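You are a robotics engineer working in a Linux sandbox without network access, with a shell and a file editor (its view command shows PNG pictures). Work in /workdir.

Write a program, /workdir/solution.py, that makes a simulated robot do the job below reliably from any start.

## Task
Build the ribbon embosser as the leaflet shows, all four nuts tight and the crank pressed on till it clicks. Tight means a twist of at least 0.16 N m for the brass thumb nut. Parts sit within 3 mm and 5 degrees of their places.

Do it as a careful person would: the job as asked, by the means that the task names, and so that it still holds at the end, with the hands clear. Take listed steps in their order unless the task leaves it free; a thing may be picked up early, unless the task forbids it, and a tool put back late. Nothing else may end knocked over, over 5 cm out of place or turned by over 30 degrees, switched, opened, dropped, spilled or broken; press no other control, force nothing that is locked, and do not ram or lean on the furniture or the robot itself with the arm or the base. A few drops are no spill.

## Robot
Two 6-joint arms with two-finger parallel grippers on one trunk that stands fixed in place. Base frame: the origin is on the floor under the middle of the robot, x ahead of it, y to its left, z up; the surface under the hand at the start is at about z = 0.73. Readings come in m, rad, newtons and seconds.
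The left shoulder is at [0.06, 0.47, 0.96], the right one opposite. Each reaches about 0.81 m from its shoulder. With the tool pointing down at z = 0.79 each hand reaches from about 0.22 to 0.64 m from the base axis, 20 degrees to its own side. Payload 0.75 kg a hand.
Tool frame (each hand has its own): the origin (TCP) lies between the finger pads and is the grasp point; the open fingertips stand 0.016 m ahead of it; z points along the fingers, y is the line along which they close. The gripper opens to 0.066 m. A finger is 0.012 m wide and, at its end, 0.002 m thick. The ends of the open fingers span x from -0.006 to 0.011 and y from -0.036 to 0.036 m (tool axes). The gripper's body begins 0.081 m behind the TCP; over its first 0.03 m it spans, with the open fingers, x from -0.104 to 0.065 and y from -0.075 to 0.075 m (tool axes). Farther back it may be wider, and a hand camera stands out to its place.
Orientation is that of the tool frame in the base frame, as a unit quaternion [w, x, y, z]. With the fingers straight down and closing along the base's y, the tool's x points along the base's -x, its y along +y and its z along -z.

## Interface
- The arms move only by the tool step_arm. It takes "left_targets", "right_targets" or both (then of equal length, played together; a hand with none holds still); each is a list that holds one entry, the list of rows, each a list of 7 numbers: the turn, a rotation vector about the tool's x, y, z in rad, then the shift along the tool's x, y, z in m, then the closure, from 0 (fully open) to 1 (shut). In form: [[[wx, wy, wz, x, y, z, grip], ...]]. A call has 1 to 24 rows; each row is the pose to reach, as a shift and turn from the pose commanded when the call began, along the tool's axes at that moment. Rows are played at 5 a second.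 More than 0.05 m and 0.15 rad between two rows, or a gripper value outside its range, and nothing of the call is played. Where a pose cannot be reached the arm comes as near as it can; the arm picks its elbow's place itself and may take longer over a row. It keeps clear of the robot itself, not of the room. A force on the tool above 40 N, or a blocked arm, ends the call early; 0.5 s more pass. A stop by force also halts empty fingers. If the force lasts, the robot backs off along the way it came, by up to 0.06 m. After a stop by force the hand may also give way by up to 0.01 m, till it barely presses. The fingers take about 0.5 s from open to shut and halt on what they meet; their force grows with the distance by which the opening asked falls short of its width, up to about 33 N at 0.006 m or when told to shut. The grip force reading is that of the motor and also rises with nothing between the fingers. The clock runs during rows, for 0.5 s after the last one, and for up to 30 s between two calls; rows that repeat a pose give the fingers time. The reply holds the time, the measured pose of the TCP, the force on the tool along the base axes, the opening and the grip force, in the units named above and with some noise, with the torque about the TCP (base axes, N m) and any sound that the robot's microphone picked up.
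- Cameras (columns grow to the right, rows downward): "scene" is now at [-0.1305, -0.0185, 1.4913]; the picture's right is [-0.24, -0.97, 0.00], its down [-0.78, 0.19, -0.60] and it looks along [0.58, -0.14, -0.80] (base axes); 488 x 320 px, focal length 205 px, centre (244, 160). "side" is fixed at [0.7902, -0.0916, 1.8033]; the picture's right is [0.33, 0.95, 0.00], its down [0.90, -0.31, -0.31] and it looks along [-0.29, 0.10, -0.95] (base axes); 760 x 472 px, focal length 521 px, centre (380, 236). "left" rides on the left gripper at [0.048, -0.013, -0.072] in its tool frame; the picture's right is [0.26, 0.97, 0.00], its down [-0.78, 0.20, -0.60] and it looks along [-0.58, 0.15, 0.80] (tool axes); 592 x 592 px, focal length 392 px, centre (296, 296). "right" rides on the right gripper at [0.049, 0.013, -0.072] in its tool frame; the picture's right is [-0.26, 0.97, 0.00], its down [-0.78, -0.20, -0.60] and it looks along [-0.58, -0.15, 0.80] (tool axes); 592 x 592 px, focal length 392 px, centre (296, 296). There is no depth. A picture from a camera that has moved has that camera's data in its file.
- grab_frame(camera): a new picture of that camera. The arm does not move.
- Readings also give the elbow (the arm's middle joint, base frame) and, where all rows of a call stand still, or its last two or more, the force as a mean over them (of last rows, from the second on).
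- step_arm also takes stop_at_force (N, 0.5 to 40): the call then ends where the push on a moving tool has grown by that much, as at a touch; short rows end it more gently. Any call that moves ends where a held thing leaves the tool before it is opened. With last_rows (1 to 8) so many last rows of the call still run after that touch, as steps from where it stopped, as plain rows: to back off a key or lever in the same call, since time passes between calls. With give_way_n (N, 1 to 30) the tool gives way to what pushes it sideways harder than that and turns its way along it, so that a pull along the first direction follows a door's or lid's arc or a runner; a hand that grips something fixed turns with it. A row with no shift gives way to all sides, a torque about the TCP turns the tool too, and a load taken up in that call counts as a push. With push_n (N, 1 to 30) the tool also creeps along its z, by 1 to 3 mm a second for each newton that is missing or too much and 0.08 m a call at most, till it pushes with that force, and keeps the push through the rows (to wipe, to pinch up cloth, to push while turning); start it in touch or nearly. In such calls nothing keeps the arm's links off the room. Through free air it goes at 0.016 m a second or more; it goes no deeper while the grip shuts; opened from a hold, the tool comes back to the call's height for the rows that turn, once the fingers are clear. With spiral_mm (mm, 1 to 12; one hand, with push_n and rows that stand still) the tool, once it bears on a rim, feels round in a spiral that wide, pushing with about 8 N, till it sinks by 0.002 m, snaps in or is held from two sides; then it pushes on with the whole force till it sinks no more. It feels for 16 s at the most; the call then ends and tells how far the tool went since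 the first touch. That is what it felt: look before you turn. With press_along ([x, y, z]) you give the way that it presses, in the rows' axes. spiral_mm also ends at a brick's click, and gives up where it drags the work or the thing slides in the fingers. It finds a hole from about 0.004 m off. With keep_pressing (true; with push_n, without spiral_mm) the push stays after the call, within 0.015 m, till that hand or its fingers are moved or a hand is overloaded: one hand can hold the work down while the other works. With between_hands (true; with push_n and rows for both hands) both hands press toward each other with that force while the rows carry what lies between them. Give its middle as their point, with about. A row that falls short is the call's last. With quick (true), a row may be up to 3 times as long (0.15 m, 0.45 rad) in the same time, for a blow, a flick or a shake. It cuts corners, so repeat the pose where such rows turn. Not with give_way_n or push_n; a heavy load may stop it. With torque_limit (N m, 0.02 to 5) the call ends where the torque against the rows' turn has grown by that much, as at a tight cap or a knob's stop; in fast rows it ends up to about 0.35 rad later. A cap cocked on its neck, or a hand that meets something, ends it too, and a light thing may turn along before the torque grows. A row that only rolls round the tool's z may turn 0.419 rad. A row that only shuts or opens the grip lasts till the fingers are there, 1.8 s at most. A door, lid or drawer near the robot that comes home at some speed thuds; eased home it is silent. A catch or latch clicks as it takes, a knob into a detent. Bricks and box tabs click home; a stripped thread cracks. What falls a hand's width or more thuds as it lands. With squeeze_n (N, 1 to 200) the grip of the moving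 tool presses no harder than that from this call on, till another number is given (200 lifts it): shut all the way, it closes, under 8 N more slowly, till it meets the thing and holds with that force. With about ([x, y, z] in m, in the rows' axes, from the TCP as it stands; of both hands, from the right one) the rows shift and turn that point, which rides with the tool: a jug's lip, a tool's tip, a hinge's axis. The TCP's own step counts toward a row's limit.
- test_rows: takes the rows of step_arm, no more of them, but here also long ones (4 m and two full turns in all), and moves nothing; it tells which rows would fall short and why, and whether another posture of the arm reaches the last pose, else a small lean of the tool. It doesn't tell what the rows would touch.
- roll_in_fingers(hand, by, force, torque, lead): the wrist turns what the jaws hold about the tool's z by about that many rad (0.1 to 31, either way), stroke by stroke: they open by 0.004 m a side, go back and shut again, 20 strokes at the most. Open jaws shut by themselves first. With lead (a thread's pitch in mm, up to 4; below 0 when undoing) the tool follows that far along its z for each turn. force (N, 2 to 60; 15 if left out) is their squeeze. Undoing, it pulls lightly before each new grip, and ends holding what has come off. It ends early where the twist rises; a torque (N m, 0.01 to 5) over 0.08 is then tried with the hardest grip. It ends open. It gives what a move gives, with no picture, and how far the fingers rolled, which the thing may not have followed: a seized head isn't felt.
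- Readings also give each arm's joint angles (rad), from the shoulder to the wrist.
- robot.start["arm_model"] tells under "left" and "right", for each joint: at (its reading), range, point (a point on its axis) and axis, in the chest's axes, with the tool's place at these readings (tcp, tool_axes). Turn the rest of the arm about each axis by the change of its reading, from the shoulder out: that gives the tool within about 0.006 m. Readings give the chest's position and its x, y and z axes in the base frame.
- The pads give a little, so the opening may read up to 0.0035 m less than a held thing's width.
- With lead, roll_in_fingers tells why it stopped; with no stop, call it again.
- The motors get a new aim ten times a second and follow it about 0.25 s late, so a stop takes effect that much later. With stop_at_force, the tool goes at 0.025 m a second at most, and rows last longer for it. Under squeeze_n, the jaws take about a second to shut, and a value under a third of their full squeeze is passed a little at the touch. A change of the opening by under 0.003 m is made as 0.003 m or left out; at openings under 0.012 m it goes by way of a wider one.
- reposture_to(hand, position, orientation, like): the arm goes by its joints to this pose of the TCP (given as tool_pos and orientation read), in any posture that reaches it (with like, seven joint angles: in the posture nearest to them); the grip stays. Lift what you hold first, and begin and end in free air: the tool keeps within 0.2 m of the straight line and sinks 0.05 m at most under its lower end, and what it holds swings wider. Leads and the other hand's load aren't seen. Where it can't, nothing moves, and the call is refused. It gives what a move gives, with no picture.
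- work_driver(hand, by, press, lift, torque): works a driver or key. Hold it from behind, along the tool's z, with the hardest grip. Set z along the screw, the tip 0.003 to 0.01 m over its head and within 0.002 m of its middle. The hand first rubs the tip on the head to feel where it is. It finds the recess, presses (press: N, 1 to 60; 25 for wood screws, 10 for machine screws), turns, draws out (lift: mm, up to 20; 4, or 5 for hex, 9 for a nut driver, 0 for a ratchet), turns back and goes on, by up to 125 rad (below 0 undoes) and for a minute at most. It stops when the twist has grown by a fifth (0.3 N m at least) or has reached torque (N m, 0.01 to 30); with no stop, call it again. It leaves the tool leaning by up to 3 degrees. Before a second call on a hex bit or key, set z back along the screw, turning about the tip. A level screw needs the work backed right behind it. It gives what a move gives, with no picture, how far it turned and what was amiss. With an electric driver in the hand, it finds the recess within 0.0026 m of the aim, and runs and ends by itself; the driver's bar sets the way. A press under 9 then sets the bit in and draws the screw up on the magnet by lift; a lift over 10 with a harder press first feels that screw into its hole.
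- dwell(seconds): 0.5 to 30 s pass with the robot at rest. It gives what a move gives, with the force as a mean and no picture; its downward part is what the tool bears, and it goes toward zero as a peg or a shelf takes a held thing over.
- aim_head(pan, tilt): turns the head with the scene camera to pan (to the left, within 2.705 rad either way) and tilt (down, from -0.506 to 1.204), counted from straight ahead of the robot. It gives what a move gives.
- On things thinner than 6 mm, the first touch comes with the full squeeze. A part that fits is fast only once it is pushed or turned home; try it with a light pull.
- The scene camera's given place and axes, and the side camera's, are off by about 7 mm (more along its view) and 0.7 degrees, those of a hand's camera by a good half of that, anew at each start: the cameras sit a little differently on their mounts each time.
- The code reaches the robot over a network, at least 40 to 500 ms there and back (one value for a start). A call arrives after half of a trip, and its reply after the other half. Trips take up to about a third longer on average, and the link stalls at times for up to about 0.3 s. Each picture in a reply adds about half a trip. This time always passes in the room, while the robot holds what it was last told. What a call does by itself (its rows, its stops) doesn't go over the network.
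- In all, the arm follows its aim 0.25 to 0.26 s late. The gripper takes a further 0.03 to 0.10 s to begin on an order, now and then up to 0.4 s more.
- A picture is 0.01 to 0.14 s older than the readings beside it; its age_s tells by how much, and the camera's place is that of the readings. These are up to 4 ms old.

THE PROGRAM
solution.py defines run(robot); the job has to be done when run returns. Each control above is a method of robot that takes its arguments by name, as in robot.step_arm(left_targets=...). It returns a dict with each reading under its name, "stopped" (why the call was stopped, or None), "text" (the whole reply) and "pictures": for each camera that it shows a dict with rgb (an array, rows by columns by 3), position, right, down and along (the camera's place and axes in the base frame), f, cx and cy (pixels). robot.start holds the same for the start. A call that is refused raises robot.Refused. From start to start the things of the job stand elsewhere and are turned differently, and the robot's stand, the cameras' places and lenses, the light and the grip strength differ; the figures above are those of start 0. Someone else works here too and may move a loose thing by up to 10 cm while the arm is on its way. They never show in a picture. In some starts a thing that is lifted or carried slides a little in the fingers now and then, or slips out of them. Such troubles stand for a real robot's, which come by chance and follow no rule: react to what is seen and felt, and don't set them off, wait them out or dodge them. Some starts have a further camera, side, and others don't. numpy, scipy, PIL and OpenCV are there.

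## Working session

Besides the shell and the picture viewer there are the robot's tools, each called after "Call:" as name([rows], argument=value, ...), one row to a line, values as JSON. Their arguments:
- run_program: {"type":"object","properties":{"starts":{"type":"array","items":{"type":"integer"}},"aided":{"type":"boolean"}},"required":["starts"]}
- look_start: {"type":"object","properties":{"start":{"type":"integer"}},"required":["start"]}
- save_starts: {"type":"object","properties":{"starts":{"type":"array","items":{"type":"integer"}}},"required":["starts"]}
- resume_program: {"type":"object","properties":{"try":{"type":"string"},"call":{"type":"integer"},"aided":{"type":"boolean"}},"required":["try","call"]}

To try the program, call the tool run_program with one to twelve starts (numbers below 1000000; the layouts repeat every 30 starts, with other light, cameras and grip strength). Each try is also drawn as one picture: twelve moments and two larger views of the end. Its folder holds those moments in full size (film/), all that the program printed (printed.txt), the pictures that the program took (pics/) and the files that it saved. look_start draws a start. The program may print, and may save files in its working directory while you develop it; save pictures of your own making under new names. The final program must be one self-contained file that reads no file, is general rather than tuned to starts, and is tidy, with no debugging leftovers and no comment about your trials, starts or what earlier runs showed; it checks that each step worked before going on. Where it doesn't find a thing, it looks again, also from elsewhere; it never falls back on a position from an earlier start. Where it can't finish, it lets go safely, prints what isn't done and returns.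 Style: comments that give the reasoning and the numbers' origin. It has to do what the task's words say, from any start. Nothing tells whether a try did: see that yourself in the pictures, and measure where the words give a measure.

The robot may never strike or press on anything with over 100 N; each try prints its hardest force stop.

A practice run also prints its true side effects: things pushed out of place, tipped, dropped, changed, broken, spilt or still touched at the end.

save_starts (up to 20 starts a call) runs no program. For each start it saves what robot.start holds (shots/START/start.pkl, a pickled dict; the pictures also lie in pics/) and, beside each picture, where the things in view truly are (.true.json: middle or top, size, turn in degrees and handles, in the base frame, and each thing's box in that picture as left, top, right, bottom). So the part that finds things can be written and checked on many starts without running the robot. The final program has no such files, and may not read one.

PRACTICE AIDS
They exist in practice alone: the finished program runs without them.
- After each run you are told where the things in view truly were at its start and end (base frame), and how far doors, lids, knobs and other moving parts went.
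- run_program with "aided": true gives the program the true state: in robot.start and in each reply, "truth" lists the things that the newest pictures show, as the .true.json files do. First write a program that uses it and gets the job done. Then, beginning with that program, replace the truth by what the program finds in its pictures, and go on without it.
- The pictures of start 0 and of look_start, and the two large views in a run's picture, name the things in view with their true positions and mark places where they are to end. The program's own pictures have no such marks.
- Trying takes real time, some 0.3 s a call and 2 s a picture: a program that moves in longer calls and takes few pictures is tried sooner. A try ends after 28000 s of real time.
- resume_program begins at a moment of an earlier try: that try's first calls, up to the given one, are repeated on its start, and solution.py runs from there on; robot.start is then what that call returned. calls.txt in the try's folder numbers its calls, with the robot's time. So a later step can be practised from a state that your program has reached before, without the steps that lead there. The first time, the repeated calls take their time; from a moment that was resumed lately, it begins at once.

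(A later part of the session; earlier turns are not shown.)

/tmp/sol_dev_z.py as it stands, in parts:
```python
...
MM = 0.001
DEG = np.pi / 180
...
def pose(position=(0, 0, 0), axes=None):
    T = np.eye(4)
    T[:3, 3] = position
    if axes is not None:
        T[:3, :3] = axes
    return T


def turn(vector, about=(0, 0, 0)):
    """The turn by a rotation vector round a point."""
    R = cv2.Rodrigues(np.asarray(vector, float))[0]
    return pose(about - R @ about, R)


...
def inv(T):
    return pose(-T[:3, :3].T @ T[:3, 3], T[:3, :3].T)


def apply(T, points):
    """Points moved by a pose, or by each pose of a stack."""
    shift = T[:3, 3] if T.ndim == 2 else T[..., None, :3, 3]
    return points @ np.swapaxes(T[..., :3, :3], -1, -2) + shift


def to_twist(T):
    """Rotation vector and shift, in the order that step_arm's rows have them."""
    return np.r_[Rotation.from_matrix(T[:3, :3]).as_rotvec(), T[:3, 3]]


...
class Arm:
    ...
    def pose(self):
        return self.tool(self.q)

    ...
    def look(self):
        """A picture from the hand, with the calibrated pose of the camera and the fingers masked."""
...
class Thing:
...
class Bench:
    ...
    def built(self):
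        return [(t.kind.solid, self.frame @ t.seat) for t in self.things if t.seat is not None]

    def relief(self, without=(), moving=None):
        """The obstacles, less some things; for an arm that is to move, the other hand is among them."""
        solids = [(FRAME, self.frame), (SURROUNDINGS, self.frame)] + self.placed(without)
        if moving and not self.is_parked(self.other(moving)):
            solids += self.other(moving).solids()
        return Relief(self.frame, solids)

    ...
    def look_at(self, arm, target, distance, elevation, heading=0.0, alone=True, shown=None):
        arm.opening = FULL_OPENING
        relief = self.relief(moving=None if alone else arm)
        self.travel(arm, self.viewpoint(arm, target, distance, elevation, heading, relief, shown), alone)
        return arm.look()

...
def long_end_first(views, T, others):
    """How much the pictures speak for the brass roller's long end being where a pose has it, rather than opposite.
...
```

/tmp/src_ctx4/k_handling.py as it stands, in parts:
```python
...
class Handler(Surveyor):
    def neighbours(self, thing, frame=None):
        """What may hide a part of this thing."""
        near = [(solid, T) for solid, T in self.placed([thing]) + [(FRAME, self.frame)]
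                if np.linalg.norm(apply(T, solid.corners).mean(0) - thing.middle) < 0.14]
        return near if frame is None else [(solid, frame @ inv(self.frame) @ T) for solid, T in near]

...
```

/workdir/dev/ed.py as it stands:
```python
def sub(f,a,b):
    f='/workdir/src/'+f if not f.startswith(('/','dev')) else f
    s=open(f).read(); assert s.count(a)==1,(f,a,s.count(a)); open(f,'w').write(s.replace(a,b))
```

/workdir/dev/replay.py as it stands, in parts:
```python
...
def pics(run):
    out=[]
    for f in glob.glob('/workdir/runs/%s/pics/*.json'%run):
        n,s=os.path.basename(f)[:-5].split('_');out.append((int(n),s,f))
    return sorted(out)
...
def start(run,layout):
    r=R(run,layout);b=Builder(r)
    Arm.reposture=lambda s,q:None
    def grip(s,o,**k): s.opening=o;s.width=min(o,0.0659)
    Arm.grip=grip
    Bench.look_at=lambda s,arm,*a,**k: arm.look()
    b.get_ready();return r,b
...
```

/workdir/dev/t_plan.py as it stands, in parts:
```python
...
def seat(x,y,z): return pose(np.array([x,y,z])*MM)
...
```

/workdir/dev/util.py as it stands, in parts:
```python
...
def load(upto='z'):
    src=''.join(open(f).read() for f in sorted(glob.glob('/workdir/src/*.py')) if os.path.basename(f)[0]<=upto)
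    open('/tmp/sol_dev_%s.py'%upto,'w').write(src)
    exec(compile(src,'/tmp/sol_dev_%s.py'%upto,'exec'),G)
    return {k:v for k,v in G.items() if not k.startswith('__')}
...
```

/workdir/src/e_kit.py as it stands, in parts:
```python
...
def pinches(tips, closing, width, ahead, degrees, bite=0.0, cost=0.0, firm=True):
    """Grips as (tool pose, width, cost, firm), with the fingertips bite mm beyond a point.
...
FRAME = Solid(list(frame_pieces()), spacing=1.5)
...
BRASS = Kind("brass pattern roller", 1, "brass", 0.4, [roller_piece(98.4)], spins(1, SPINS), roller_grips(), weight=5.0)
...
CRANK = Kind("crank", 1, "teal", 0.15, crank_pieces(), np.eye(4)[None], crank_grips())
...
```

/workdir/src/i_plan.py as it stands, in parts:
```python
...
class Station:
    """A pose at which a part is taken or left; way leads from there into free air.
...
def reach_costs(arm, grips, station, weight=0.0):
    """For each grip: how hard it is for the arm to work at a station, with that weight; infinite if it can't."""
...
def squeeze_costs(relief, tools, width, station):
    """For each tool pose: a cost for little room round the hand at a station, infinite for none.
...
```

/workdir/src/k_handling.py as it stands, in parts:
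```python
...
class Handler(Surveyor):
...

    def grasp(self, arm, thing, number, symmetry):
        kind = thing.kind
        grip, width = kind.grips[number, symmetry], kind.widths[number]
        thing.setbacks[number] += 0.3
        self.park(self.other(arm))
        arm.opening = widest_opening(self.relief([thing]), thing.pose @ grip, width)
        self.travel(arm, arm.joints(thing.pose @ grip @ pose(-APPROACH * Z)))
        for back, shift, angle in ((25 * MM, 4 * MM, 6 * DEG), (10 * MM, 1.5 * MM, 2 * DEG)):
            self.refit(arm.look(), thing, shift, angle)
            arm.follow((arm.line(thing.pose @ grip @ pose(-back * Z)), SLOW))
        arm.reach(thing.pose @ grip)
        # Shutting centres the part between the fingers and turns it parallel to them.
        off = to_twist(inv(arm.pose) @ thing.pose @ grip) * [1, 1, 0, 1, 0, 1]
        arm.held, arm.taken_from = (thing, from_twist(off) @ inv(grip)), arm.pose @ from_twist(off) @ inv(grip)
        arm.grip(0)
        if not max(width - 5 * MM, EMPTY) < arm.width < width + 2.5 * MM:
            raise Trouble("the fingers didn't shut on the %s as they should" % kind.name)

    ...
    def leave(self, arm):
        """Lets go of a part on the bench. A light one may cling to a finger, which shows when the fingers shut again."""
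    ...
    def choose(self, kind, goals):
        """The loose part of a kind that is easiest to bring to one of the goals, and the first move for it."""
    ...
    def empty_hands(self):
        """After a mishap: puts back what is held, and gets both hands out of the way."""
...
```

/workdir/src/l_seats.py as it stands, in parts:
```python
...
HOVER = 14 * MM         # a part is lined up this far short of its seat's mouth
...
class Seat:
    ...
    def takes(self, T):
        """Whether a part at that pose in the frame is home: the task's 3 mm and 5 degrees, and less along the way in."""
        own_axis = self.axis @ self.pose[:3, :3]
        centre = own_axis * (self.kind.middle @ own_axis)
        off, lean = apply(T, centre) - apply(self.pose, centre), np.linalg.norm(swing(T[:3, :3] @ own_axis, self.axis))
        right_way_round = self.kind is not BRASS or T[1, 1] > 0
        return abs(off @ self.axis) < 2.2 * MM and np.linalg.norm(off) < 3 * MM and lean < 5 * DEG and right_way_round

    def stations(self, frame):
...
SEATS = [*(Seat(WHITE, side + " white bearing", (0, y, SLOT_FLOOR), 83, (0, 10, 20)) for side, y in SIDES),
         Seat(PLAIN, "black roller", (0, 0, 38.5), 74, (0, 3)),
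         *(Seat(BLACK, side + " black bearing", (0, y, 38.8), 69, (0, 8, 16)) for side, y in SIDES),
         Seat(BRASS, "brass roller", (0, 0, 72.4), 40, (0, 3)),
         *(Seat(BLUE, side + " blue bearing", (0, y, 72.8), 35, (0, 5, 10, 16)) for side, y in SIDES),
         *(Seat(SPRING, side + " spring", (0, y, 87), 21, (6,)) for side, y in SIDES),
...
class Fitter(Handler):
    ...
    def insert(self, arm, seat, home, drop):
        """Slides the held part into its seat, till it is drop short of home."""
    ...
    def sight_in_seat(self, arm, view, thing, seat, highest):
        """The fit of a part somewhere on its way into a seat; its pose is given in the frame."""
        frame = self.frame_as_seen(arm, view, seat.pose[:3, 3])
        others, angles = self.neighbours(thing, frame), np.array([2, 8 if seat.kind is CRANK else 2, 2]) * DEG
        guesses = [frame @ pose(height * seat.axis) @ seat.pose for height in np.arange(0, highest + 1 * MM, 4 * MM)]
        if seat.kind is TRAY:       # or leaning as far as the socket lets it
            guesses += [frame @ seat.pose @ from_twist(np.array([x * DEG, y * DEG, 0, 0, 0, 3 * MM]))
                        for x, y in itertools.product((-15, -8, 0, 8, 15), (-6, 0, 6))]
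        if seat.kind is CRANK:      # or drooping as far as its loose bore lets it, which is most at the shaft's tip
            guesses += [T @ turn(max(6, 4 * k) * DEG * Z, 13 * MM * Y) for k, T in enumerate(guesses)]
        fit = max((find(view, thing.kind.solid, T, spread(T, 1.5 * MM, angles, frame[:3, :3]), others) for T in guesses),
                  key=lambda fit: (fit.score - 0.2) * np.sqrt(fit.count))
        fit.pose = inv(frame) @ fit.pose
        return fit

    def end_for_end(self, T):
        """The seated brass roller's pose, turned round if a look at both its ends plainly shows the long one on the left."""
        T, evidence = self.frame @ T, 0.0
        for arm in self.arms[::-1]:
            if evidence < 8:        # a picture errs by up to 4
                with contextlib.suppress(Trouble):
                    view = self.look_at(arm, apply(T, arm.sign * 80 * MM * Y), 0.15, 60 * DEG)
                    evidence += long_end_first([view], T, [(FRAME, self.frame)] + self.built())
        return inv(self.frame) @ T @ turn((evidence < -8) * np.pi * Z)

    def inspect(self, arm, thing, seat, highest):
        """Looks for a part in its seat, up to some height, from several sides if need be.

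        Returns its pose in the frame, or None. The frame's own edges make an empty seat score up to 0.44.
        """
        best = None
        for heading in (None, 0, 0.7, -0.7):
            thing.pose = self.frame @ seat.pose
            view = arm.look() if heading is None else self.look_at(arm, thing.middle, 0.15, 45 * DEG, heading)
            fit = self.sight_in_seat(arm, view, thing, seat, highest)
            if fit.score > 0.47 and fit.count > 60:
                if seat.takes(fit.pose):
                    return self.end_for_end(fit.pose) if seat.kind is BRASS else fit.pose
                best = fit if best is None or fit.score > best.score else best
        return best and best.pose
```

```bash
cd /workdir; cat src/n_crank.py src/z_run.py; cat dev/t_cr.py
```

```text
# ---------------------------------------------------------------- the crank
# As it lies it can only go on with its arm about level. Its bore is loose until the click, so if it
# were let go like that it would swing and work its way off. The click takes up to 25 N, more than a grip
# holds or the soft waist joint gives, so the gripper is used as a clamp.

HANDLE, BOSS = np.array([42, -22, 0]) * MM, np.array([0, -5.4, 0]) * MM     # on the crank; the boss is behind the hub
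POST_EDGE = np.array([-31, -56, 0]) * MM        # where the inner finger's face, less its taper, meets the near right post


class Cranker(NutRunner):
    def wind_down(self, arm):
        """Takes the handle round to the bottom, letting it turn in a light grip."""
        tool, crank = arm.pose, arm.pose @ arm.held[1]
        axis, handle = self.frame[:3, 1], apply(crank, HANDLE)
        angle = np.arctan2(crank[:3, 0] @ self.frame[:3, 0], -crank[:3, 0] @ self.frame[:3, 2])
        relief, options = self.relief(), []
        for along in np.arange(-20 * DEG, abs(angle), 10 * DEG):        # how far the hand turns with it
            slip = along * np.sign(angle) - angle
            tools = np.array([turn(share * angle * axis, crank[:3, 3]) @ turn(share * slip * axis, handle) @ tool
                              for share in np.linspace(0, 1, 16)[1:]])
            whole = np.r_[tools, approach(tools[-1])]
            if relief.clear(whole, finger_points(arm.width + GAPS[1]), 0).all():
                options.append((strain(arm.joints(whole)).max() + 0.8 * (1 + tools[-1, 2, 2]) - 0.2 * along, tools))
        cost, tools = min(options, key=lambda option: option[0], default=(np.inf, None))
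        if not np.isfinite(cost):
            raise Trouble("the hand has no room to turn the crank down")
        arm.grip(0, squeeze=4)
        with contextlib.suppress(Trouble):      # a light grip can't draw it off again; the next look tells how it hangs
            arm.follow((arm.joints(tools), SLOW), free=False)
            arm.reach(pose(1.5 * MM * axis) @ tools[-1])
        arm.held = arm.held[0], inv(arm.pose) @ turn(angle * axis, crank[:3, 3]) @ crank

    def clamping_pose(self, arm, frame, boss):
        """The hand's pose for pinching the crank's boss and the near post together, and the width of that pinch.

        The closing line is slewed by 15 degrees, so that the outer finger reaches the hub's axis while
        the inner one stays short of the bearing. The fingers pass under the bar and over the feed table.
        """
        slew, corner, options = turn(15 * DEG * Z), boss + [-2 * MM, 0, 1 * MM], []        # the fingertip's upper corner leads
        width = (POST_EDGE - corner) @ slew[:3, 1]
        for lean in np.arange(45, 66, 5) * DEG:
            tool = (frame @ pose(corner) @ slew @ turn(-lean * Y) @ DOWN @ turn(np.pi * Z)
                    @ pose(-TIP - [4.9 * MM, width / 2, 0]))
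            options.append((strain(arm.joints(approach(tool))).max() + abs(lean - 55 * DEG), tool))
        cost, tool = min(options, key=lambda option: option[0])
        if not np.isfinite(cost):
            raise Trouble("the %s hand can't reach round the crank" % arm.side)
        return tool, width

    def nudge(self, thing, spot):
        """Pushes a crank that is too far out for the clamp along its shaft, till that spot on its boss is nearly home.

        The spot is just above the shaft's axis, so that the drooping hub is lifted rather than wedged.
        """
        outward = -self.frame[:3, 1]
        station = Station(spot @ turn(90 * DEG * X), 27 * MM * outward)
        arm, tool = self.poise(thing, TOUCHES, [station], 0)
        arm.follow((arm.line(pose(4 * MM * outward) @ tool), GENTLE), free=False)
        bear_down(arm, tool, outward, (3, 6, 9), 3.5 * MM)
        arm.follow((arm.line(pose(station.way) @ tool), SLOW), free=False)

    def press_on(self, arm, thing, seat):
        """Squeezes the hanging crank onto its shaft till it clicks, the arm helping if need be."""
        inward = self.frame[:3, 1]
        for _ in range(4):
            if arm.clicked:
                break
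            view = self.look_at(arm, thing.middle, 0.14, 45 * DEG, 20 * DEG)
            fit = self.sight_in_seat(arm, view, thing, seat, seat.depth)
            if fit.score < 0.4:
                raise Trouble("the crank isn't seen on its shaft")
            frame, thing.pose = self.frame_as_seen(arm, view, seat.pose[:3, 3]), self.frame @ fit.pose
            tool, width = self.clamping_pose(arm, frame, apply(fit.pose, BOSS))
            if width > FULL_OPENING - 5 * MM:
                self.nudge(thing, frame @ pose(seat.pose[:3, 3] + BOSS + 1 * MM * Z))
                continue
            self.travel(arm, arm.joints(tool @ pose(-APPROACH * Z)))
            arm.follow((arm.line(tool @ pose(-30 * MM * Z)), SLOW))
            arm.reach(tool)
            arm.grip(0)
            for force in (0, 5, 10):        # more, and the robot takes its arm for blocked
                if not arm.clicked:
                    arm.press(arm.pose, force * inward)
            arm.press(arm.pose, 0 * inward)
            arm.grip(FULL_OPENING)
            arm.reach(tool)
            arm.draw_back()
        if not arm.clicked:
            raise Trouble("the crank doesn't click")


# ---------------------------------------------------------------- the job

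ATTEMPTS, PATIENCE = 9, 2000        # for one part; seconds, several times what any part takes


class Builder(Cranker):
    def nearer_arm(self, seat):
        return self.arms[int(seat.pose[1, 3] <= 0)]

    @property
    def clock(self):
        return max(arm.reply["clock"] for arm in self.arms)

    def report(self, seat, news):
        print("%4.0f s, %s: %s" % (self.clock, seat.name, news))

    def put_in(self, seat, attempt):
        """Fetches a part and lets go of it in its seat. Returns the arm that sees it best, and how high it may have stuck."""
        goals = seat.stations(self.frame)
        for goal in goals:              # so that a plan that has failed isn't followed over and over
            goal.cost += 0.2 * attempt * self.dice.random()
        arm, station, T = self.fetch(seat.kind, goals)
        home = pose(-station.drop * seat.axis) @ inv(self.frame) @ T
        self.arms[1].clicked = False
        try:
            if seat.kind is SPRING:
                self.start_on_peg(arm, seat, home, station.drop)
            elif seat.kind is TRAY:
                self.plant(arm, seat, home, station.drop)
            else:
                self.insert(arm, seat, home, station.drop)
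            if seat.kind is CRANK:
                self.wind_down(arm)
        except Trouble:
            if arm.width > EMPTY:       # back out, the way it came
                now, axis = arm.pose @ arm.held[1], self.frame[:3, :3] @ seat.axis
                self.bring(arm, pose((station.way - (now - T)[:3, 3]) @ axis * axis) @ now, free=False)
            raise
        self.let_go(arm)
        return self.other(arm) if seat.kind is TRAY else arm, station.drop + 8 * MM

    def finish(self, seat, arm, highest):
        """Does what is left to do for a part that is in its seat, and makes sure that it is home."""
        thing = self.busy_with
        if seat.kind is NUT:
            self.screw_down(thing, seat)
            return
        if seat.kind is CRANK:
            arm = self.arms[1]
            self.press_on(arm, thing, seat)
        if seat.kind is SPRING:
            arm = self.tamp(thing, seat)
        T = self.inspect(arm, thing, seat, highest)
        for _ in range(3):
            if seat.kind in (TRAY, SPRING) and T is not None and not seat.takes(T):
                thing.pose = self.frame @ T
                arm = self.rock(thing, seat) if seat.kind is TRAY else self.tamp(thing, seat, firmly=True)
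                T = self.inspect(arm, thing, seat, highest)
        if T is None or not seat.takes(T):
            raise Trouble("the %s isn't seen home" % seat.name)
        thing.seat = seat.pose

    def recover(self, seat):
        """After a mishap: empties the hands and finds the part again. True if it can be finished where it is."""
        self.empty_hands()
        arm, thing, near = self.nearer_arm(seat), self.busy_with, None
        self.follow_mat(arm)
        if thing is None and sum(t.kind is seat.kind for t in self.things) < seat.kind.count:
            thing = self.busy_with = Thing(seat.kind, self.frame @ seat.pose)       # it may have stayed behind in the seat
            self.things.append(thing)
        if thing is not None:
            thing.seat, thing.way_out, thing.votes, near = None, None, 0, thing.middle
            if np.linalg.norm((near - apply(self.frame, seat.pose[:3, 3]))[:2]) < 40 * MM:
                T = self.inspect(arm, thing, seat, seat.depth)
                if T is not None:
                    thing.pose = self.frame @ T
                    if seat.takes(T) or seat.kind in (SPRING, NUT, TRAY, CRANK):
                        return True
                    thing.way_out = (seat.depth + HOVER - (T - seat.pose)[:3, 3] @ seat.axis) * seat.axis
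                    return False
            if thing.middle[2] > self.frame[2, 3] + thing.kind.radius:
                self.things.remove(thing)       # it has fallen
        self.busy_with = None
        self.survey(near, [seat.kind])
        return False

    def fill(self, seat):
        """Fits one part, and starts over from what it then sees whenever something goes wrong."""
        began = self.clock
        for attempt in itertools.takewhile(lambda _: self.clock < began + PATIENCE, range(ATTEMPTS)):
            try:
                if attempt and self.recover(seat):
                    self.finish(seat, self.nearer_arm(seat), seat.depth / 2)
                else:
                    if self.frame_in_doubt:
                        self.follow_mat(min(self.arms, key=self.is_parked))
                    self.finish(seat, *self.put_in(seat, attempt))
                self.busy_with = None
                self.report(seat, "done")
                return
            except (Trouble, self.robot.Refused) as trouble:
                self.report(seat, trouble)
        raise Trouble("the %s can't be fitted" % seat.name)


def run(robot):
    builder, left = Builder(robot), list(SEATS)
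    try:
        builder.get_ready()
        builder.survey()
        while left:
            builder.fill(left[0])
            del left[0]
    except Exception as trouble:        # whatever it is, the hands must still let go
        print("Stopped, for %s. Not done: %s." % (trouble, ", ".join(seat.name for seat in left)))
    for _ in range(0 if builder.frame is None else 3):      # without the frame, nothing has been touched
        with contextlib.suppress(Trouble, robot.Refused):
            builder.empty_hands()
            break
    if not left:
        print("The embosser is built.")
import sys;sys.path.insert(0,'/workdir/dev')
from replay import *
r,b=start('053_start495',15);arm=b.arms[1];seat=SEATS[-1]
for s in SEATS[:-1]:
    t=Thing(s.kind,b.frame@s.pose);t.seat=s.pose;b.things.append(t)
thing=Thing(CRANK,b.frame@seat.pose);b.things.append(thing);out=[];P=None
for n in (1144,1155,1165,1171,1173,1176):
    r.p=[p for p in pics('053_start495') if p[0]==n];arm.width=.0659;view=arm.look();thing.pose=b.frame@seat.pose
    old=b.sight_in_seat(arm,view,thing,seat,seat.depth)
    frame=b.frame_as_seen(arm,view,seat.pose[:3,3]);others=b.neighbours(thing,frame);angles=np.array([2,8,2])*DEG
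    G=[frame@pose(h*MM*seat.axis)@seat.pose@turn(d*DEG*Z,15*MM*Y) for h,d in ((12,20),(14,26),(16,20),(16,32))]
    fs=[find(view,CRANK.solid,T,spread(T,2.5*MM,angles*[2.5,1,2.5],frame[:3,:3]),others) for T in G];f=max(fs,key=lambda f:f.score)
    d=lambda T:(to_twist(inv(seat.pose)@T)[:3]/DEG,(apply(T,15*MM*Y)-apply(seat.pose,15*MM*Y))*1e3)
    print(n,'old %.2f'%old.score,*d(old.pose),'new',np.array([x.score for x in fs]),f.count,*d(inv(frame)@f.pose),flush=True)
    if n==1165: pickle.dump(inv(frame)@f.pose,open('/tmp/crank.pkl','wb'))
```

```bash
cd /workdir; grep -n "long_end_first" -r src; grep -n "def long_end_first" -A28 src/*.py | cut -d- -f2- | cut -c1-170; grep -n "def look_at" -A45 src/*.py | cut -c1-190; grep -n "def pinches" -A22 src/*.py | cut -c1-190; grep -n "^CRANK\b" -A8 src/*.py | cut -c1-200; grep -n "def neighbours" -A10 src/*.py | cut -c1-190;  grep -n "def built" -A5 src/*.py | cut -c1-190; grep -n "def reach_costs" -A22 src/*.py | cut -c1-190; grep -n "def squeeze_costs" -A22 src/*.py | cut -c1-190; grep -n "class Station" -A14 src/*.py | cut -c1-190; cat dev/ed.py
```

```text
src/l_seats.py:257:                    evidence += long_end_first([view], T, [(FRAME, self.frame)] + self.built())
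src/j_survey.py:31:def long_end_first(views, T, others):
src/j_survey.py:303:                if kind is BRASS and long_end_first(thing.views, thing.pose, self.neighbours(thing)) < 0:
src/j_survey.py:31:def long_end_first(views, T, others):
32-    """How much the pictures speak for the brass roller's long end being where a pose has it, rather than opposite.
33-
34-    That end scores from 0.3 up where it is and under 0.2 where it isn't, but it is too thin to
35-    count in a fit of the whole roller.
36-    """
37-    evidence = 0.0
38-    for view in views:
39-        seen = find(view, PLAIN.solid, T, spread(T, 1.5 * MM, 1 * DEG), others).pose
40-        for sign, U in ((1, seen), (-1, seen @ turn(np.pi * Z))):
41-            fit = Fit([view], LONG_END, U, spread(U, 0.5 * MM, 0.3 * DEG), [(PLAIN.solid, U), *others], reach=3, pitch=2)
42-            evidence += sign * (fit.score - 0.25) * fit.count
43-    return evidence
44-
45-
46-def tipped(kind, T):
47-    """Whether a pose is none in which a part rests by itself; a round part's rests are 15 degrees apart."""
48-    return kind.lying(T)[1] > 9 * DEG
49-
50-
51-def may_lean(frame, kind, T):
52-    """Whether a part there leans on something, or may do so on a side edge of the mat."""
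53-    return tipped(kind, T) or -4 * MM < abs(apply(inv(frame) @ T, kind.middle)[1]) - MAT[3] * MM < kind.radius + 4 * MM
54-
55-
56-def same_place(kind, T, other):
57-    return np.linalg.norm(apply(T, kind.middle) - apply(other, kind.middle)) < max(14 * MM, 0.5 * kind.radius)
58-
59-
src/h_bench.py:112:    def look_at(self, arm, target, distance, elevation, heading=0.0, alone=True, shown=None):
src/h_bench.py-113-        arm.opening = FULL_OPENING
src/h_bench.py-114-        relief = self.relief(moving=None if alone else arm)
src/h_bench.py-115-        self.travel(arm, self.viewpoint(arm, target, distance, elevation, heading, relief, shown), alone)
src/h_bench.py-116-        return arm.look()
src/h_bench.py-117-
src/h_bench.py-118-    # ------------------------------------------------------------ the frame, and calibration
src/h_bench.py-119-
src/h_bench.py-120-    def spot_frame(self):
src/h_bench.py-121-        """Sets the frame roughly: it is the largest teal patch within reach that the head sees."""
src/h_bench.py-122-        for pan, tilt in ((0, 0.9), (0.4, 0.9), (-0.4, 0.9), (0, 0.6)):
src/h_bench.py-123-            self.robot.aim_head(pan=pan, tilt=tilt)
src/h_bench.py-124-            view = View(self.robot.grab_frame(camera="scene")["pictures"]["scene"])
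src/h_bench.py-125-            r, g, b = np.moveaxis(cv2.blur(view.rgb, (3, 3)) + 5, 2, 0)
src/h_bench.py-126-            teal = (np.minimum(g, b) > 1.35 * r) & (np.abs(np.log(b / g)) < 0.22)
src/h_bench.py-127-            _, _, stats, centres = cv2.connectedComponentsWithStats(teal.astype(np.uint8))
src/h_bench.py-128-            places = view.on_level(centres, TABLE_HEIGHT + 0.04)
src/h_bench.py-129-            areas = stats[:, 4] * (np.linalg.norm(places - view.camera[:3, 3], axis=1) / view.f) ** 2
src/h_bench.py-130-            areas[0] = 0
src/h_bench.py-131-            areas[(np.abs(places[:, :2] - [0.5, 0]) > [0.25, 0.45]).any(1)] = 0
src/h_bench.py-132-            if areas.max() > 0.008:         # half of its base plate
src/h_bench.py-133-                self.frame = pose([*places[areas.argmax(), :2], TABLE_HEIGHT - TABLE_TOP * MM])
src/h_bench.py-134-                return
src/h_bench.py-135-        raise Trouble("the frame is nowhere to be seen")
src/h_bench.py-136-
src/h_bench.py-137-    def mount_camera(self, arm):
src/h_bench.py-138-        """Finds where the camera sits on the hand, from the fingers at three openings."""
src/h_bench.py-139-        prior = spread(np.eye(4), np.array([3, 3, 5.5]) * MM, 0.5 * DEG)
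src/h_bench.py-140-        usual, error, good = inv(from_twist(np.array(CAMERA_MOUNTS[arm.side]))), np.eye(4), 0
src/h_bench.py-141-        for opening in (FULL_OPENING, 40 * MM, 14 * MM, FULL_OPENING, 50 * MM, 28 * MM):
src/h_bench.py-142-            arm.grip(opening)
src/h_bench.py-143-            view = arm.look()
src/h_bench.py-144-            view.camera, view.free = np.eye(4), np.ones_like(view.free)
src/h_bench.py-145-            solid = Solid.joined([(fingers(arm.width), usual)])
src/h_bench.py-146-            fit = find(view, solid, error, prior, slack=6, worth=2000)
src/h_bench.py-147-            if fit.score < 0.55:            # far off: try again from where that has led
src/h_bench.py-148-                fit = find(view, solid, fit.pose, prior, slack=6, worth=2000)
src/h_bench.py-149-            if fit.score > 0.48:
src/h_bench.py-150-                error, prior, good = fit.pose, fit.information / (1 if good else 20), good + 1
src/h_bench.py-151-                arm.mount = inv(error @ usual)
src/h_bench.py-152-            if good == 3:
src/h_bench.py-153-                return
src/h_bench.py-154-        raise Trouble("the %s hand's camera doesn't make out the fingers" % arm.side)
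src/h_bench.py-155-
src/h_bench.py-156-    def in_the_way(self, arm):
src/h_bench.py-157-        """What hides parts of the frame from a hand's camera."""
src/e_kit.py:53:def pinches(tips, closing, width, ahead, degrees, bite=0.0, cost=0.0, firm=True):
src/e_kit.py-54-    """Grips as (tool pose, width, cost, firm), with the fingertips bite mm beyond a point.
src/e_kit.py-55-
src/e_kit.py-56-    The fingers point along ahead, turned round the closing line by each of the angles. A grip that
src/e_kit.py-57-    isn't firm will do to move a part, but not to seat it.
src/e_kit.py-58-    """
src/e_kit.py-59-    for angle, y in itertools.product(degrees, (closing, -closing)):
src/e_kit.py-60-        z = apply(turn(angle * DEG * closing), ahead)
src/e_kit.py-61-        yield pose((np.array(tips) + bite * z) * MM, np.c_[np.cross(y, z), y, z]) @ pose(-TIP), width * MM, cost, firm
src/e_kit.py-62-
src/e_kit.py-63-
src/e_kit.py-64-def table_grips():
src/e_kit.py-65-    """A feed table is gripped by a rail, for the frame is in the way of any grip across it."""
src/e_kit.py-66-    # From the side: one finger lies over the rail, its tip nearly on the plate, the other under the plate's edge.
src/e_kit.py-67-    # The line between the rail's corners leans by 23 degrees; a grip that is pitched far beyond that rolls it over.
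src/e_kit.py-68-    for pitch, x, angle in itertools.product(np.array([28, 34, 40]) * DEG, (-22, -11, 0, 11, 22),
src/e_kit.py-69-                                             (-45, -30, -22, -19, -16, -13, -7, 0, 7, 13, 16, 19, 22, 30, 45)):
src/e_kit.py-70-        ahead, closing = np.array([0, np.cos(pitch), -np.sin(pitch)]), np.array([0, np.sin(pitch), np.cos(pitch)])
src/e_kit.py-71-        beyond = min(5.5 / np.sin(pitch + TAPER) - 4.9 * abs(np.sin(angle * DEG)), 8)     # past the rail's inner edge
src/e_kit.py-72-        width = np.array([0, 4.6, 11]) @ closing
src/e_kit.py-73-        if x * angle >= 0 or abs(x) < 20 or abs(angle) < 25:
src/e_kit.py-74-            yield pinches(np.array([x, -31.4, 48.4]) - width / 2 * closing + beyond * ahead, closing, width, ahead, [angle],
src/e_kit.py-75-                          cost=0.3 + abs(angle) / 80 + abs(x) / 60 + abs(pitch - 37 * DEG))
src/e_kit.py:208:CRANK = Kind("crank", 1, "teal", 0.15, crank_pieces(), np.eye(4)[None], crank_grips())
src/e_kit.py-209-KINDS = (WHITE, BLACK, BLUE, PLAIN, BRASS, SPRING, BAR, NUT, TRAY, CRANK)
src/j_survey.py:282:    def neighbours(self, thing, frame=None):
src/j_survey.py-283-        """What may hide a part of this thing; shifted along with the frame if that is seen elsewhere."""
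src/j_survey.py-284-        near = [(solid, T) for solid, T in self.placed([thing]) + [(FRAME, self.frame)]
src/j_survey.py-285-                if np.linalg.norm(apply(T, solid.corners).mean(0) - thing.middle) < 0.14]
src/j_survey.py-286-        return near if frame is None else [(solid, frame @ inv(self.frame) @ T) for solid, T in near]
src/j_survey.py-287-
src/j_survey.py-288-    def take_stock(self):
src/j_survey.py-289-        """Keeps as many of each kind as the kit has, and gives each the pose that suits all its pictures best."""
src/j_survey.py-290-        for kind in KINDS:
src/j_survey.py-291-            wanted = kind.count - sum(t.kind is kind for t in self.things) + len(self.loose(kind))
src/j_survey.py-292-            ranked = sorted(self.loose(kind), key=lambda t: -t.votes)
src/h_bench.py:39:    def built(self):
src/h_bench.py-40-        return [(t.kind.solid, self.frame @ t.seat) for t in self.things if t.seat is not None]
src/h_bench.py-41-
src/h_bench.py-42-    def relief(self, without=(), moving=None):
src/h_bench.py-43-        """The obstacles, less some things; for an arm that is to move, the other hand is among them."""
src/h_bench.py-44-        solids = [(FRAME, self.frame), (SURROUNDINGS, self.frame)] + self.placed(without)
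src/i_plan.py:28:def reach_costs(arm, grips, station, weight=0.0):
src/i_plan.py-29-    """For each grip: how hard it is for the arm to work at a station, with that weight; infinite if it can't."""
src/i_plan.py-30-    tools = station.pose @ grips
src/i_plan.py-31-    costs = np.full(tools.shape[:-2], np.inf)
src/i_plan.py-32-    wrists = tools[..., :3, 3] - HAND * tools[..., :3, 2]
src/i_plan.py-33-    hopeful = (tools[..., 2, 2] < -0.1) & (np.linalg.norm(wrists - arm.shoulder[:3, 3], axis=-1) < 0.61)
src/i_plan.py-34-    tools = tools[hopeful]
src/i_plan.py-35-    q = arm.joints(np.array([tools, tools @ pose(-APPROACH * Z), pose(station.way) @ tools]))
src/i_plan.py-36-    smooth = np.abs(q - q[0]).max((0, 2)) < 0.9
src/i_plan.py-37-    # An upright hand is the surest, and a leaning one sees more with its camera on top.
src/i_plan.py-38-    costs[hopeful] = (np.where(smooth, 2.5 * strain(q).max(0), np.inf) + 0.8 * (1 + tools[:, 2, 2])
src/i_plan.py-39-                      + 0.15 * np.maximum(-tools[:, 2, 0], 0))
src/i_plan.py-40-    # With a load on a nearly straight arm, the joints' friction reads as the 40 N at which the robot stops.
src/i_plan.py-41-    costs[hopeful] += 0.7 * weight * np.maximum(1.15 - q[0, :, 2], 0) + 10 * arm.overload(station.pose[:3, 3], weight)
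src/i_plan.py-42-    return costs
src/i_plan.py-43-
src/i_plan.py-44-
src/i_plan.py-45-def approach(tools):
src/i_plan.py-46-    return tools[..., None, :, :] @ np.array([pose(-back * Z) for back in APPROACH * np.linspace(0, 1, 7) ** 1.5])
src/i_plan.py-47-
src/i_plan.py-48-
src/i_plan.py-49-def squeeze_costs(relief, tools, width, station):
src/i_plan.py-50-    """For each tool pose: a cost for little room round the hand at a station, infinite for none.
src/i_plan.py:49:def squeeze_costs(relief, tools, width, station):
src/i_plan.py-50-    """For each tool pose: a cost for little room round the hand at a station, infinite for none.
src/i_plan.py-51-
src/i_plan.py-52-    The fingers' inner faces need no margin, for the part between them guides them.
src/i_plan.py-53-    """
src/i_plan.py-54-    loaded = np.array([pose(share * station.way) for share in np.linspace(0, 1, 8) ** 1.5]) @ tools[:, None]
src/i_plan.py-55-    costs = 0.3 * (relief.room(approach(tools), finger_points(min(width + GAPS[1], FULL_OPENING)), 0).min(1) < 0)
src/i_plan.py-56-    for path, opening in ((approach(tools), width + GAPS[2]), (loaded, width + 3 * MM)):
src/i_plan.py-57-        points = finger_points(opening)
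src/i_plan.py-58-        room = relief.room(path, points, 0).min(1)
src/i_plan.py-59-        costs += np.where((room > 0) & (relief.room(path, BODY_POINTS, 1).min(1) > 0), 0, np.inf)
src/i_plan.py-60-        costs += 0.15 * np.clip(1 - room / (3 * MM), 0, 1) + 0.2 * (relief.room(path, BODY_POINTS, 2).min(1) < 0)
src/i_plan.py-61-        costs += 0.25 * (relief.room(path, points[points[:, 2] < 5 * MM], 1).min(1) < 0)
src/i_plan.py-62-    return costs
src/i_plan.py-63-
src/i_plan.py-64-
src/i_plan.py-65-def lift_off(kind, T, cost=0.0, way=None):
src/i_plan.py-66-    # Turning a nut over takes all the lean that the hand has, and a nut that is let go a little askew settles.
src/i_plan.py-67-    return Station(T, (10 * MM + 0.15 * kind.radius) * Z if way is None else way, cost, slack=7 * DEG * (kind is NUT))
src/i_plan.py-68-
src/i_plan.py-69-
src/i_plan.py-70-def free_places(frame, relief, points, count):
src/i_plan.py-71-    """Poses on the mat at which there is room for some points, chiefly between the two arms.
src/i_plan.py:12:class Station:
src/i_plan.py-13-    """A pose at which a part is taken or left; way leads from there into free air.
src/i_plan.py-14-
src/i_plan.py-15-    The part may be turned from that pose by the slack, about each axis, if the hand needs it.
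src/i_plan.py-16-    Only firm grips will do at a seat; fall is how the part moves by itself once it is let go.
src/i_plan.py-17-    """
src/i_plan.py-18-
src/i_plan.py-19-    def __init__(self, T, way, cost=0.0, drop=0.0, slack=0.0, is_seat=False):
src/i_plan.py-20-        self.pose, self.way, self.cost, self.drop, self.slack = T, way, cost, drop, slack
src/i_plan.py-21-        self.is_seat, self.fall = is_seat, np.eye(4)
src/i_plan.py-22-
src/i_plan.py-23-    def variants(self):
src/i_plan.py-24-        turns = np.array(list(itertools.product((0, -1, 1), repeat=3)))[:27 if self.slack else 1]
src/i_plan.py-25-        return [Station(self.pose @ turn(v * self.slack), self.way, self.cost + 0.2 * np.abs(v) @ [0.5, 1, 1]) for v in turns]
src/i_plan.py-26-
def sub(f,a,b):
    f='/workdir/src/'+f if not f.startswith(('/','dev')) else f
    s=open(f).read(); assert s.count(a)==1,(f,a,s.count(a)); open(f,'w').write(s.replace(a,b))
```

```bash
cd /workdir; cat runs/053_start503/printed.txt | head -40; cat runs/053_start495/printed.txt | tail -14; cat dev/replay.py
```

```text
 299 s, left white bearing: the left white bearing sticks on its way in
 444 s, left white bearing: done
 523 s, right white bearing: done
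 566 s, black roller: done
 600 s, left black bearing: the left black bearing sticks on its way in
 694 s, left black bearing: done
 774 s, right black bearing: done
 846 s, brass roller: the brass roller isn't seen home
 889 s, brass roller: the left arm: stopped in row 12 (left hand): the force on the tool passed its limit at 40 N (the readings are from after the stop); the commanded pose is now the measured one
 950 s, brass roller: the left arm: stopped in row 6 (left hand): the force on the tool passed its limit at 40 N (the readings are from after the stop); the commanded pose is now the measured one
 953 s, brass roller: the left arm: stopped in row 4 (left hand): the force on the tool passed its limit at 40 N (the readings are from after the stop); the commanded pose is now the measured one
 956 s, brass roller: the left arm: stopped in row 3 (left hand): the force on the tool passed its limit at 40 N (the readings are from after the stop); the commanded pose is now the measured one
 959 s, brass roller: the left arm: stopped in row 5 (left hand): the force on the tool passed its limit at 40 N (the readings are from after the stop); the commanded pose is now the measured one
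 963 s, brass roller: the left arm: stopped in row 4 (left hand): the force on the tool passed its limit at 40 N (the readings are from after the stop); the commanded pose is now the measured one
 966 s, brass roller: the left arm: stopped in row 3 (left hand): the force on the tool passed its limit at 40 N (the readings are from after the stop); the commanded pose is now the measured one
 969 s, brass roller: the left arm: stopped in row 3 (left hand): the force on the tool passed its limit at 40 N (the readings are from after the stop); the commanded pose is now the measured one
Stopped, for the brass roller can't be fitted. Not done: brass roller, left blue bearing, right blue bearing, left spring, right spring, left bridge bar, right bridge bar, far left nut, near left nut, far right nut, near right nut, far feed table, near feed table, crank.
1386 s, far left nut: done
1658 s, near left nut: done
1914 s, far right nut: done
2226 s, near right nut: done
2288 s, far feed table: done
2358 s, near feed table: done
2463 s, crank: the crank isn't seen on its shaft
2769 s, crank: no crank is to be had
3126 s, crank: no crank is to be had
3429 s, crank: no crank is to be had
3756 s, crank: no crank is to be had
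4080 s, crank: no crank is to be had
4370 s, crank: no crank is to be had
Stopped, for the crank can't be fitted. Not done: crank.
# replays calibration + survey of a clean run from its pictures
import sys;sys.path.insert(0,'/workdir/dev')
from util import *
globals().update(load('z'))
from PIL import Image
def pics(run):
    out=[]
    for f in glob.glob('/workdir/runs/%s/pics/*.json'%run):
        n,s=os.path.basename(f)[:-5].split('_');out.append((int(n),s,f))
    return sorted(out)
def pic(f): return dict(json.load(open(f)),rgb=np.array(Image.open(f[:-4]+'png').convert('RGB')))
class R:
    def __init__(s,run,layout):
        s.start=pickle.load(open('/workdir/shots/%d/start.pkl'%layout,'rb'));s.p=[p for p in pics(run) if p[0]>0];s.n=0
    def aim_head(s,**k): pass
    def grab_frame(s,camera):
        k=[i for i,p in enumerate(s.p) if p[1]==camera][0];p=s.p.pop(k);s.n=p[0];return dict(pictures={camera:pic(p[2])})
def start(run,layout):
    r=R(run,layout);b=Builder(r)
    Arm.reposture=lambda s,q:None
    def grip(s,o,**k): s.opening=o;s.width=min(o,0.0659)
    Arm.grip=grip
    Bench.look_at=lambda s,arm,*a,**k: arm.look()
    b.get_ready();return r,b
if __name__=='__main__':
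    r,b=start(sys.argv[1],int(sys.argv[2]));print(r.n,b.frame[:3,3]*1e3,to_twist(b.frame)[:3]/DEG,*(a.errors[:6]/DEG for a in b.arms))
    while r.p[0][0]<=int(sys.argv[3]):
        b.take_in(b.arms[r.p[0][1]=='right'].look())
    b.take_stock()
    for t in b.things: print(t.kind.name,(t.middle*1e3).round(),(apply(inv(b.frame),t.middle)*1e3).round(1),round(t.votes),'tilt %.1f'%(np.arccos(abs(t.pose[2,2]))/DEG))
    pickle.dump((b.frame,[(KINDS.index(t.kind),t.pose) for t in b.things],[(a.errors,a.mount) for a in b.arms]),open('/tmp/rep.pkl','wb'))
```

```bash
cd /workdir; export OMP_NUM_THREADS=1; cp -r src /tmp/src053; cat > /tmp/e1.py <<'EOF'
import sys;sys.path.insert(0,'/workdir/dev')
from ed import sub
sub('l_seats.py','''    def end_for_end(self, T):
        """The seated brass roller's pose, turned round if a look at both its ends plainly shows the long one on the left."""
        T, evidence = self.frame @ T, 0.0
        for arm in self.arms[::-1]:
            if evidence < 8:        # a picture errs by up to 4
                with contextlib.suppress(Trouble):
                    view = self.look_at(arm, apply(T, arm.sign * 80 * MM * Y), 0.15, 60 * DEG)
                    evidence += long_end_first([view], T, [(FRAME, self.frame)] + self.built())
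        return inv(self.frame) @ T @ turn((evidence < -8) * np.pi * Z)

''','')
sub('l_seats.py','''                if seat.takes(fit.pose):
                    return self.end_for_end(fit.pose) if seat.kind is BRASS else fit.pose
''','''                if seat.takes(fit.pose):
                    return fit.pose @ turn((seat.kind is BRASS and self.end_for_end(thing, self.frame @ fit.pose)) * np.pi * Z)
''')
sub('k_handling.py','''    def grasp(self, arm, thing, number, symmetry):
''','''    def end_for_end(self, roller, T):
        """Whether a close look at the brass roller's ends plainly shows the long one opposite to where a pose has it."""
        evidence = 0.0
        for end in apply(T, np.array([-Y, Y]) * 80 * MM):
            if evidence < 8:        # a picture errs by up to 4
                with contextlib.suppress(Trouble):
                    view = self.look_at(self.arms[int(end[1] < self.frame[1, 3])], end, 0.15, 60 * DEG)
                    evidence += long_end_first([view], T, self.neighbours(roller))
        return evidence < -7

    def grasp(self, arm, thing, number, symmetry):
''')
sub('k_handling.py','''                continue
            self.grasp(arm, thing, number, symmetry)
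''','''                continue
            if kind is BRASS and thing.way_out is None and self.end_for_end(thing, thing.pose):
                thing.pose = thing.pose @ turn(np.pi * Z)
                continue
            self.grasp(arm, thing, number, symmetry)
''')
sub('l_seats.py','''for k, T in enumerate(guesses)]
''','''for k, T in enumerate(guesses)]
            guesses += [frame @ pose(out * MM * seat.axis) @ seat.pose @ turn(droop * DEG * Z, 15 * MM * Y)
                        for out, droop in itertools.product((12, 15), (20, 24, 28)) if out * MM < highest]
''')
sub('z_run.py','''            builder.empty_hands()
            break
''','''            builder.empty_hands()
            break
    for arm in builder.arms:
        if arm.held:        # it can't be moved, so it is at rest where it is
            with contextlib.suppress(Trouble, robot.Refused):
                builder.leave(arm)
''')
EOF
python3 /tmp/e1.py; sed -n '/^def crank_grips/,/^$/p' src/e_kit.py; sed -n '/^def crank_pieces/,/^$/p' src/*.py;  sed -n '/^def lying_prior/,/^$/p' src/*.py; sed -n '/^def plan/,/^def /p' src/i_plan.py
cat > dev/t_cr2.py <<'EOF'
import sys;sys.path.insert(0,'/workdir/dev')
from replay import *
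r,b=start('053_start495',15);arm=b.arms[1];seat=SEATS[-1]
for s in SEATS[:-1]:
    t=Thing(s.kind,b.frame@s.pose);t.seat=s.pose;b.things.append(t)
thing=Thing(CRANK,b.frame@seat.pose);b.things.append(thing)
T=pickle.load(open('/tmp/crank.pkl','rb'))
thing.pose=b.frame@T;thing.way_out=(seat.depth + HOVER - (T - seat.pose)[:3, 3] @ seat.axis) * seat.axis
try:
    _,a,n,s,st=b.choose(CRANK,seat.stations(b.frame));print(a.side,n,s,st.is_seat,(inv(b.frame)@st.pose).round(3),CRANK.grips[n,s].round(3),CRANK.widths[n],flush=True)
except Trouble as e: print(e)
G=np.array([t for t,*_ in pinches((0,5,0),Z,22,X,range(-40,41,10),3)])
st=[Station(b.frame@T,30*MM*Z)]
for a in b.arms:
    c=reach_costs(a,G,st[0]);print(a.side,c.round(2),squeeze_costs(b.relief([thing]),st[0].pose@G,36*MM,st[0]).round(2),flush=True)
for n in (1144,1155,1165,1171,1173,1176):
    r.p=[p for p in pics('053_start495') if p[0]==n];arm.width=.0659;view=arm.look();thing.pose=b.frame@seat.pose
    old=b.sight_in_seat(arm,view,thing,seat,seat.depth)
    d=lambda T:(to_twist(inv(seat.pose)@T)[:3]/DEG,(apply(T,15*MM*Y)-apply(seat.pose,15*MM*Y))*1e3)
    print(n,'%.2f'%old.score,*d(old.pose),flush=True)
EOF
time python3 dev/t_cr2.py
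```

```text
def crank_grips():
    """By the handle, from either side, and leaning away from the arm, which will come to stand beside the fingers.

def crank_pieces():
    """Hub, arm and handle; the bore opens to +y and the arm points along x."""
    a = np.linspace(0, np.pi / 2, 7)
    half = 10.7 * np.r_[np.sin(a), np.cos(a)]
    return [along_y(tube(5, 11, 18.3)), slab(np.r_[-10.7 * np.cos(a), 42 + 10.7 * np.sin(a)], -half, half, -5.4, 0),
            along_y(turned([(0, -39), (8.5, -39), (11, -36.5), (11, -6.4), (0, -6.4)])) + [42, 0, 0]]

def lying_prior(frame, kind, T, shift, angle):
    """How far a lying part may be from a pose: it keeps its tilt unless it leans on something."""
    shifts, angles = ([1, 1, 1], [1, 0.7, 1]) if may_lean(frame, kind, T) else ([1, 1, 0.5], [0.08, 0.08, 1])
    return spread(T, np.array(shifts) * shift, np.array(angles) * angle, frame[:3, :3])

def plan(arms, relief, thing, goals, stops=(), direct=True):
    """The cheapest chain of moves that takes a thing to one of the goals, by a stop unless it may go direct.

    Returns its cost and its first move: (arm, grip's number, symmetry's number, where to). Room is
    costly to check, so it is only checked for chains that would otherwise be the best.
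    """
    kind = thing.kind
    stations = [lift_off(kind, thing.pose, way=thing.way_out), *stops, *goals]
    first_goal = 1 + len(stops)
    first_reach = len(stations) if direct else first_goal
    variants = np.array([[reach_costs(arm, kind.grips, station, kind.weight) for arm in arms] for station in stations], np.float32)
    costs = variants.min(-1) + (kind.grip_costs + thing.setbacks) / 2        # by station, arm and grip
    costs[np.ix_([station.is_seat for station in stations], range(len(arms)), ~kind.firm)] = np.inf
    fees, checked = np.array([station.cost for station in stations]), {}
    while True:
        to_go = np.array([np.inf] * first_goal + [0] * len(goals))
        for _ in range(3):
            arrive = costs + (to_go + fees)[:, None, None]
            arrive[0] = np.inf
            leave = (costs[:first_goal] + arrive.min(0)).reshape(first_goal, -1)
            leave[0] = (costs[0] + arrive[:first_reach].min(0)).ravel()
            to_go[:first_goal] = leave.min(1) + STOPOVER_COST
        if not np.isfinite(to_go[0]):
            return np.inf, None
        chain, here = [], 0
        while here < first_goal:
            a, g = np.unravel_index(leave[here].argmin(), costs.shape[1:])
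            chain += [(here, a, g), (int(arrive[:None if here else first_reach, a, g].argmin()), a, g)]
            here = chain[-1][0]
        unchecked = set(chain) - set(checked)
        if not unchecked:
            _, a, g = chain[0]
            return to_go[0] - STOPOVER_COST, (arms[a], g, checked[chain[0]], stations[chain[1][0]])
        for key in unchecked:
            station, g, own = stations[key[0]], key[2], variants[key]
            possible = np.isfinite(own)
            before = own.min()
            own[possible] += squeeze_costs(relief, station.pose @ kind.grips[g, possible], kind.widths[g], station)
            checked[key] = own.argmin()
            costs[key] += own.min() - before


def destination(arm, relief, stations, width):
no crank is to be had
left [inf inf inf inf inf inf inf inf inf inf inf inf inf inf inf inf inf inf] [inf inf 0.5 inf 0.  0.  0.  0.  0.  0.  0.  0.  0.  0.  0.  0.  0.4 0. ]
right [0.05 0.02 0.01 0.   0.01 0.03 0.04 0.08 0.09 0.16 0.17 0.26 0.26 0.37 0.37 0.5  0.5  0.64] [inf inf 0.5 inf 0.  0.  0.  0.  0.  0.  0.  0.  0.  0.  0.  0.  0.4 0. ]
1144 0.71 [ 1.14  1.92 23.86] [ -0.91 -13.99  -3.35]
1155 0.72 [-0.36  4.47 27.74] [ -1.25 -12.5   -1.51]
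1165 0.65 [ 2.69  2.39 27.78] [ -1.7  -12.16  -1.51]
1171 0.67 [ 2.96  2.77 27.55] [ -1.26 -12.21  -2.05]
1173 0.69 [ 2.94  2.11 27.75] [ -1.93 -12.22  -1.43]
1176 0.69 [ 2.43  3.14 28.26] [ -1.27 -13.35  -1.75]
real	0m14.048s
user	0m13.631s
sys	0m0.310s
```

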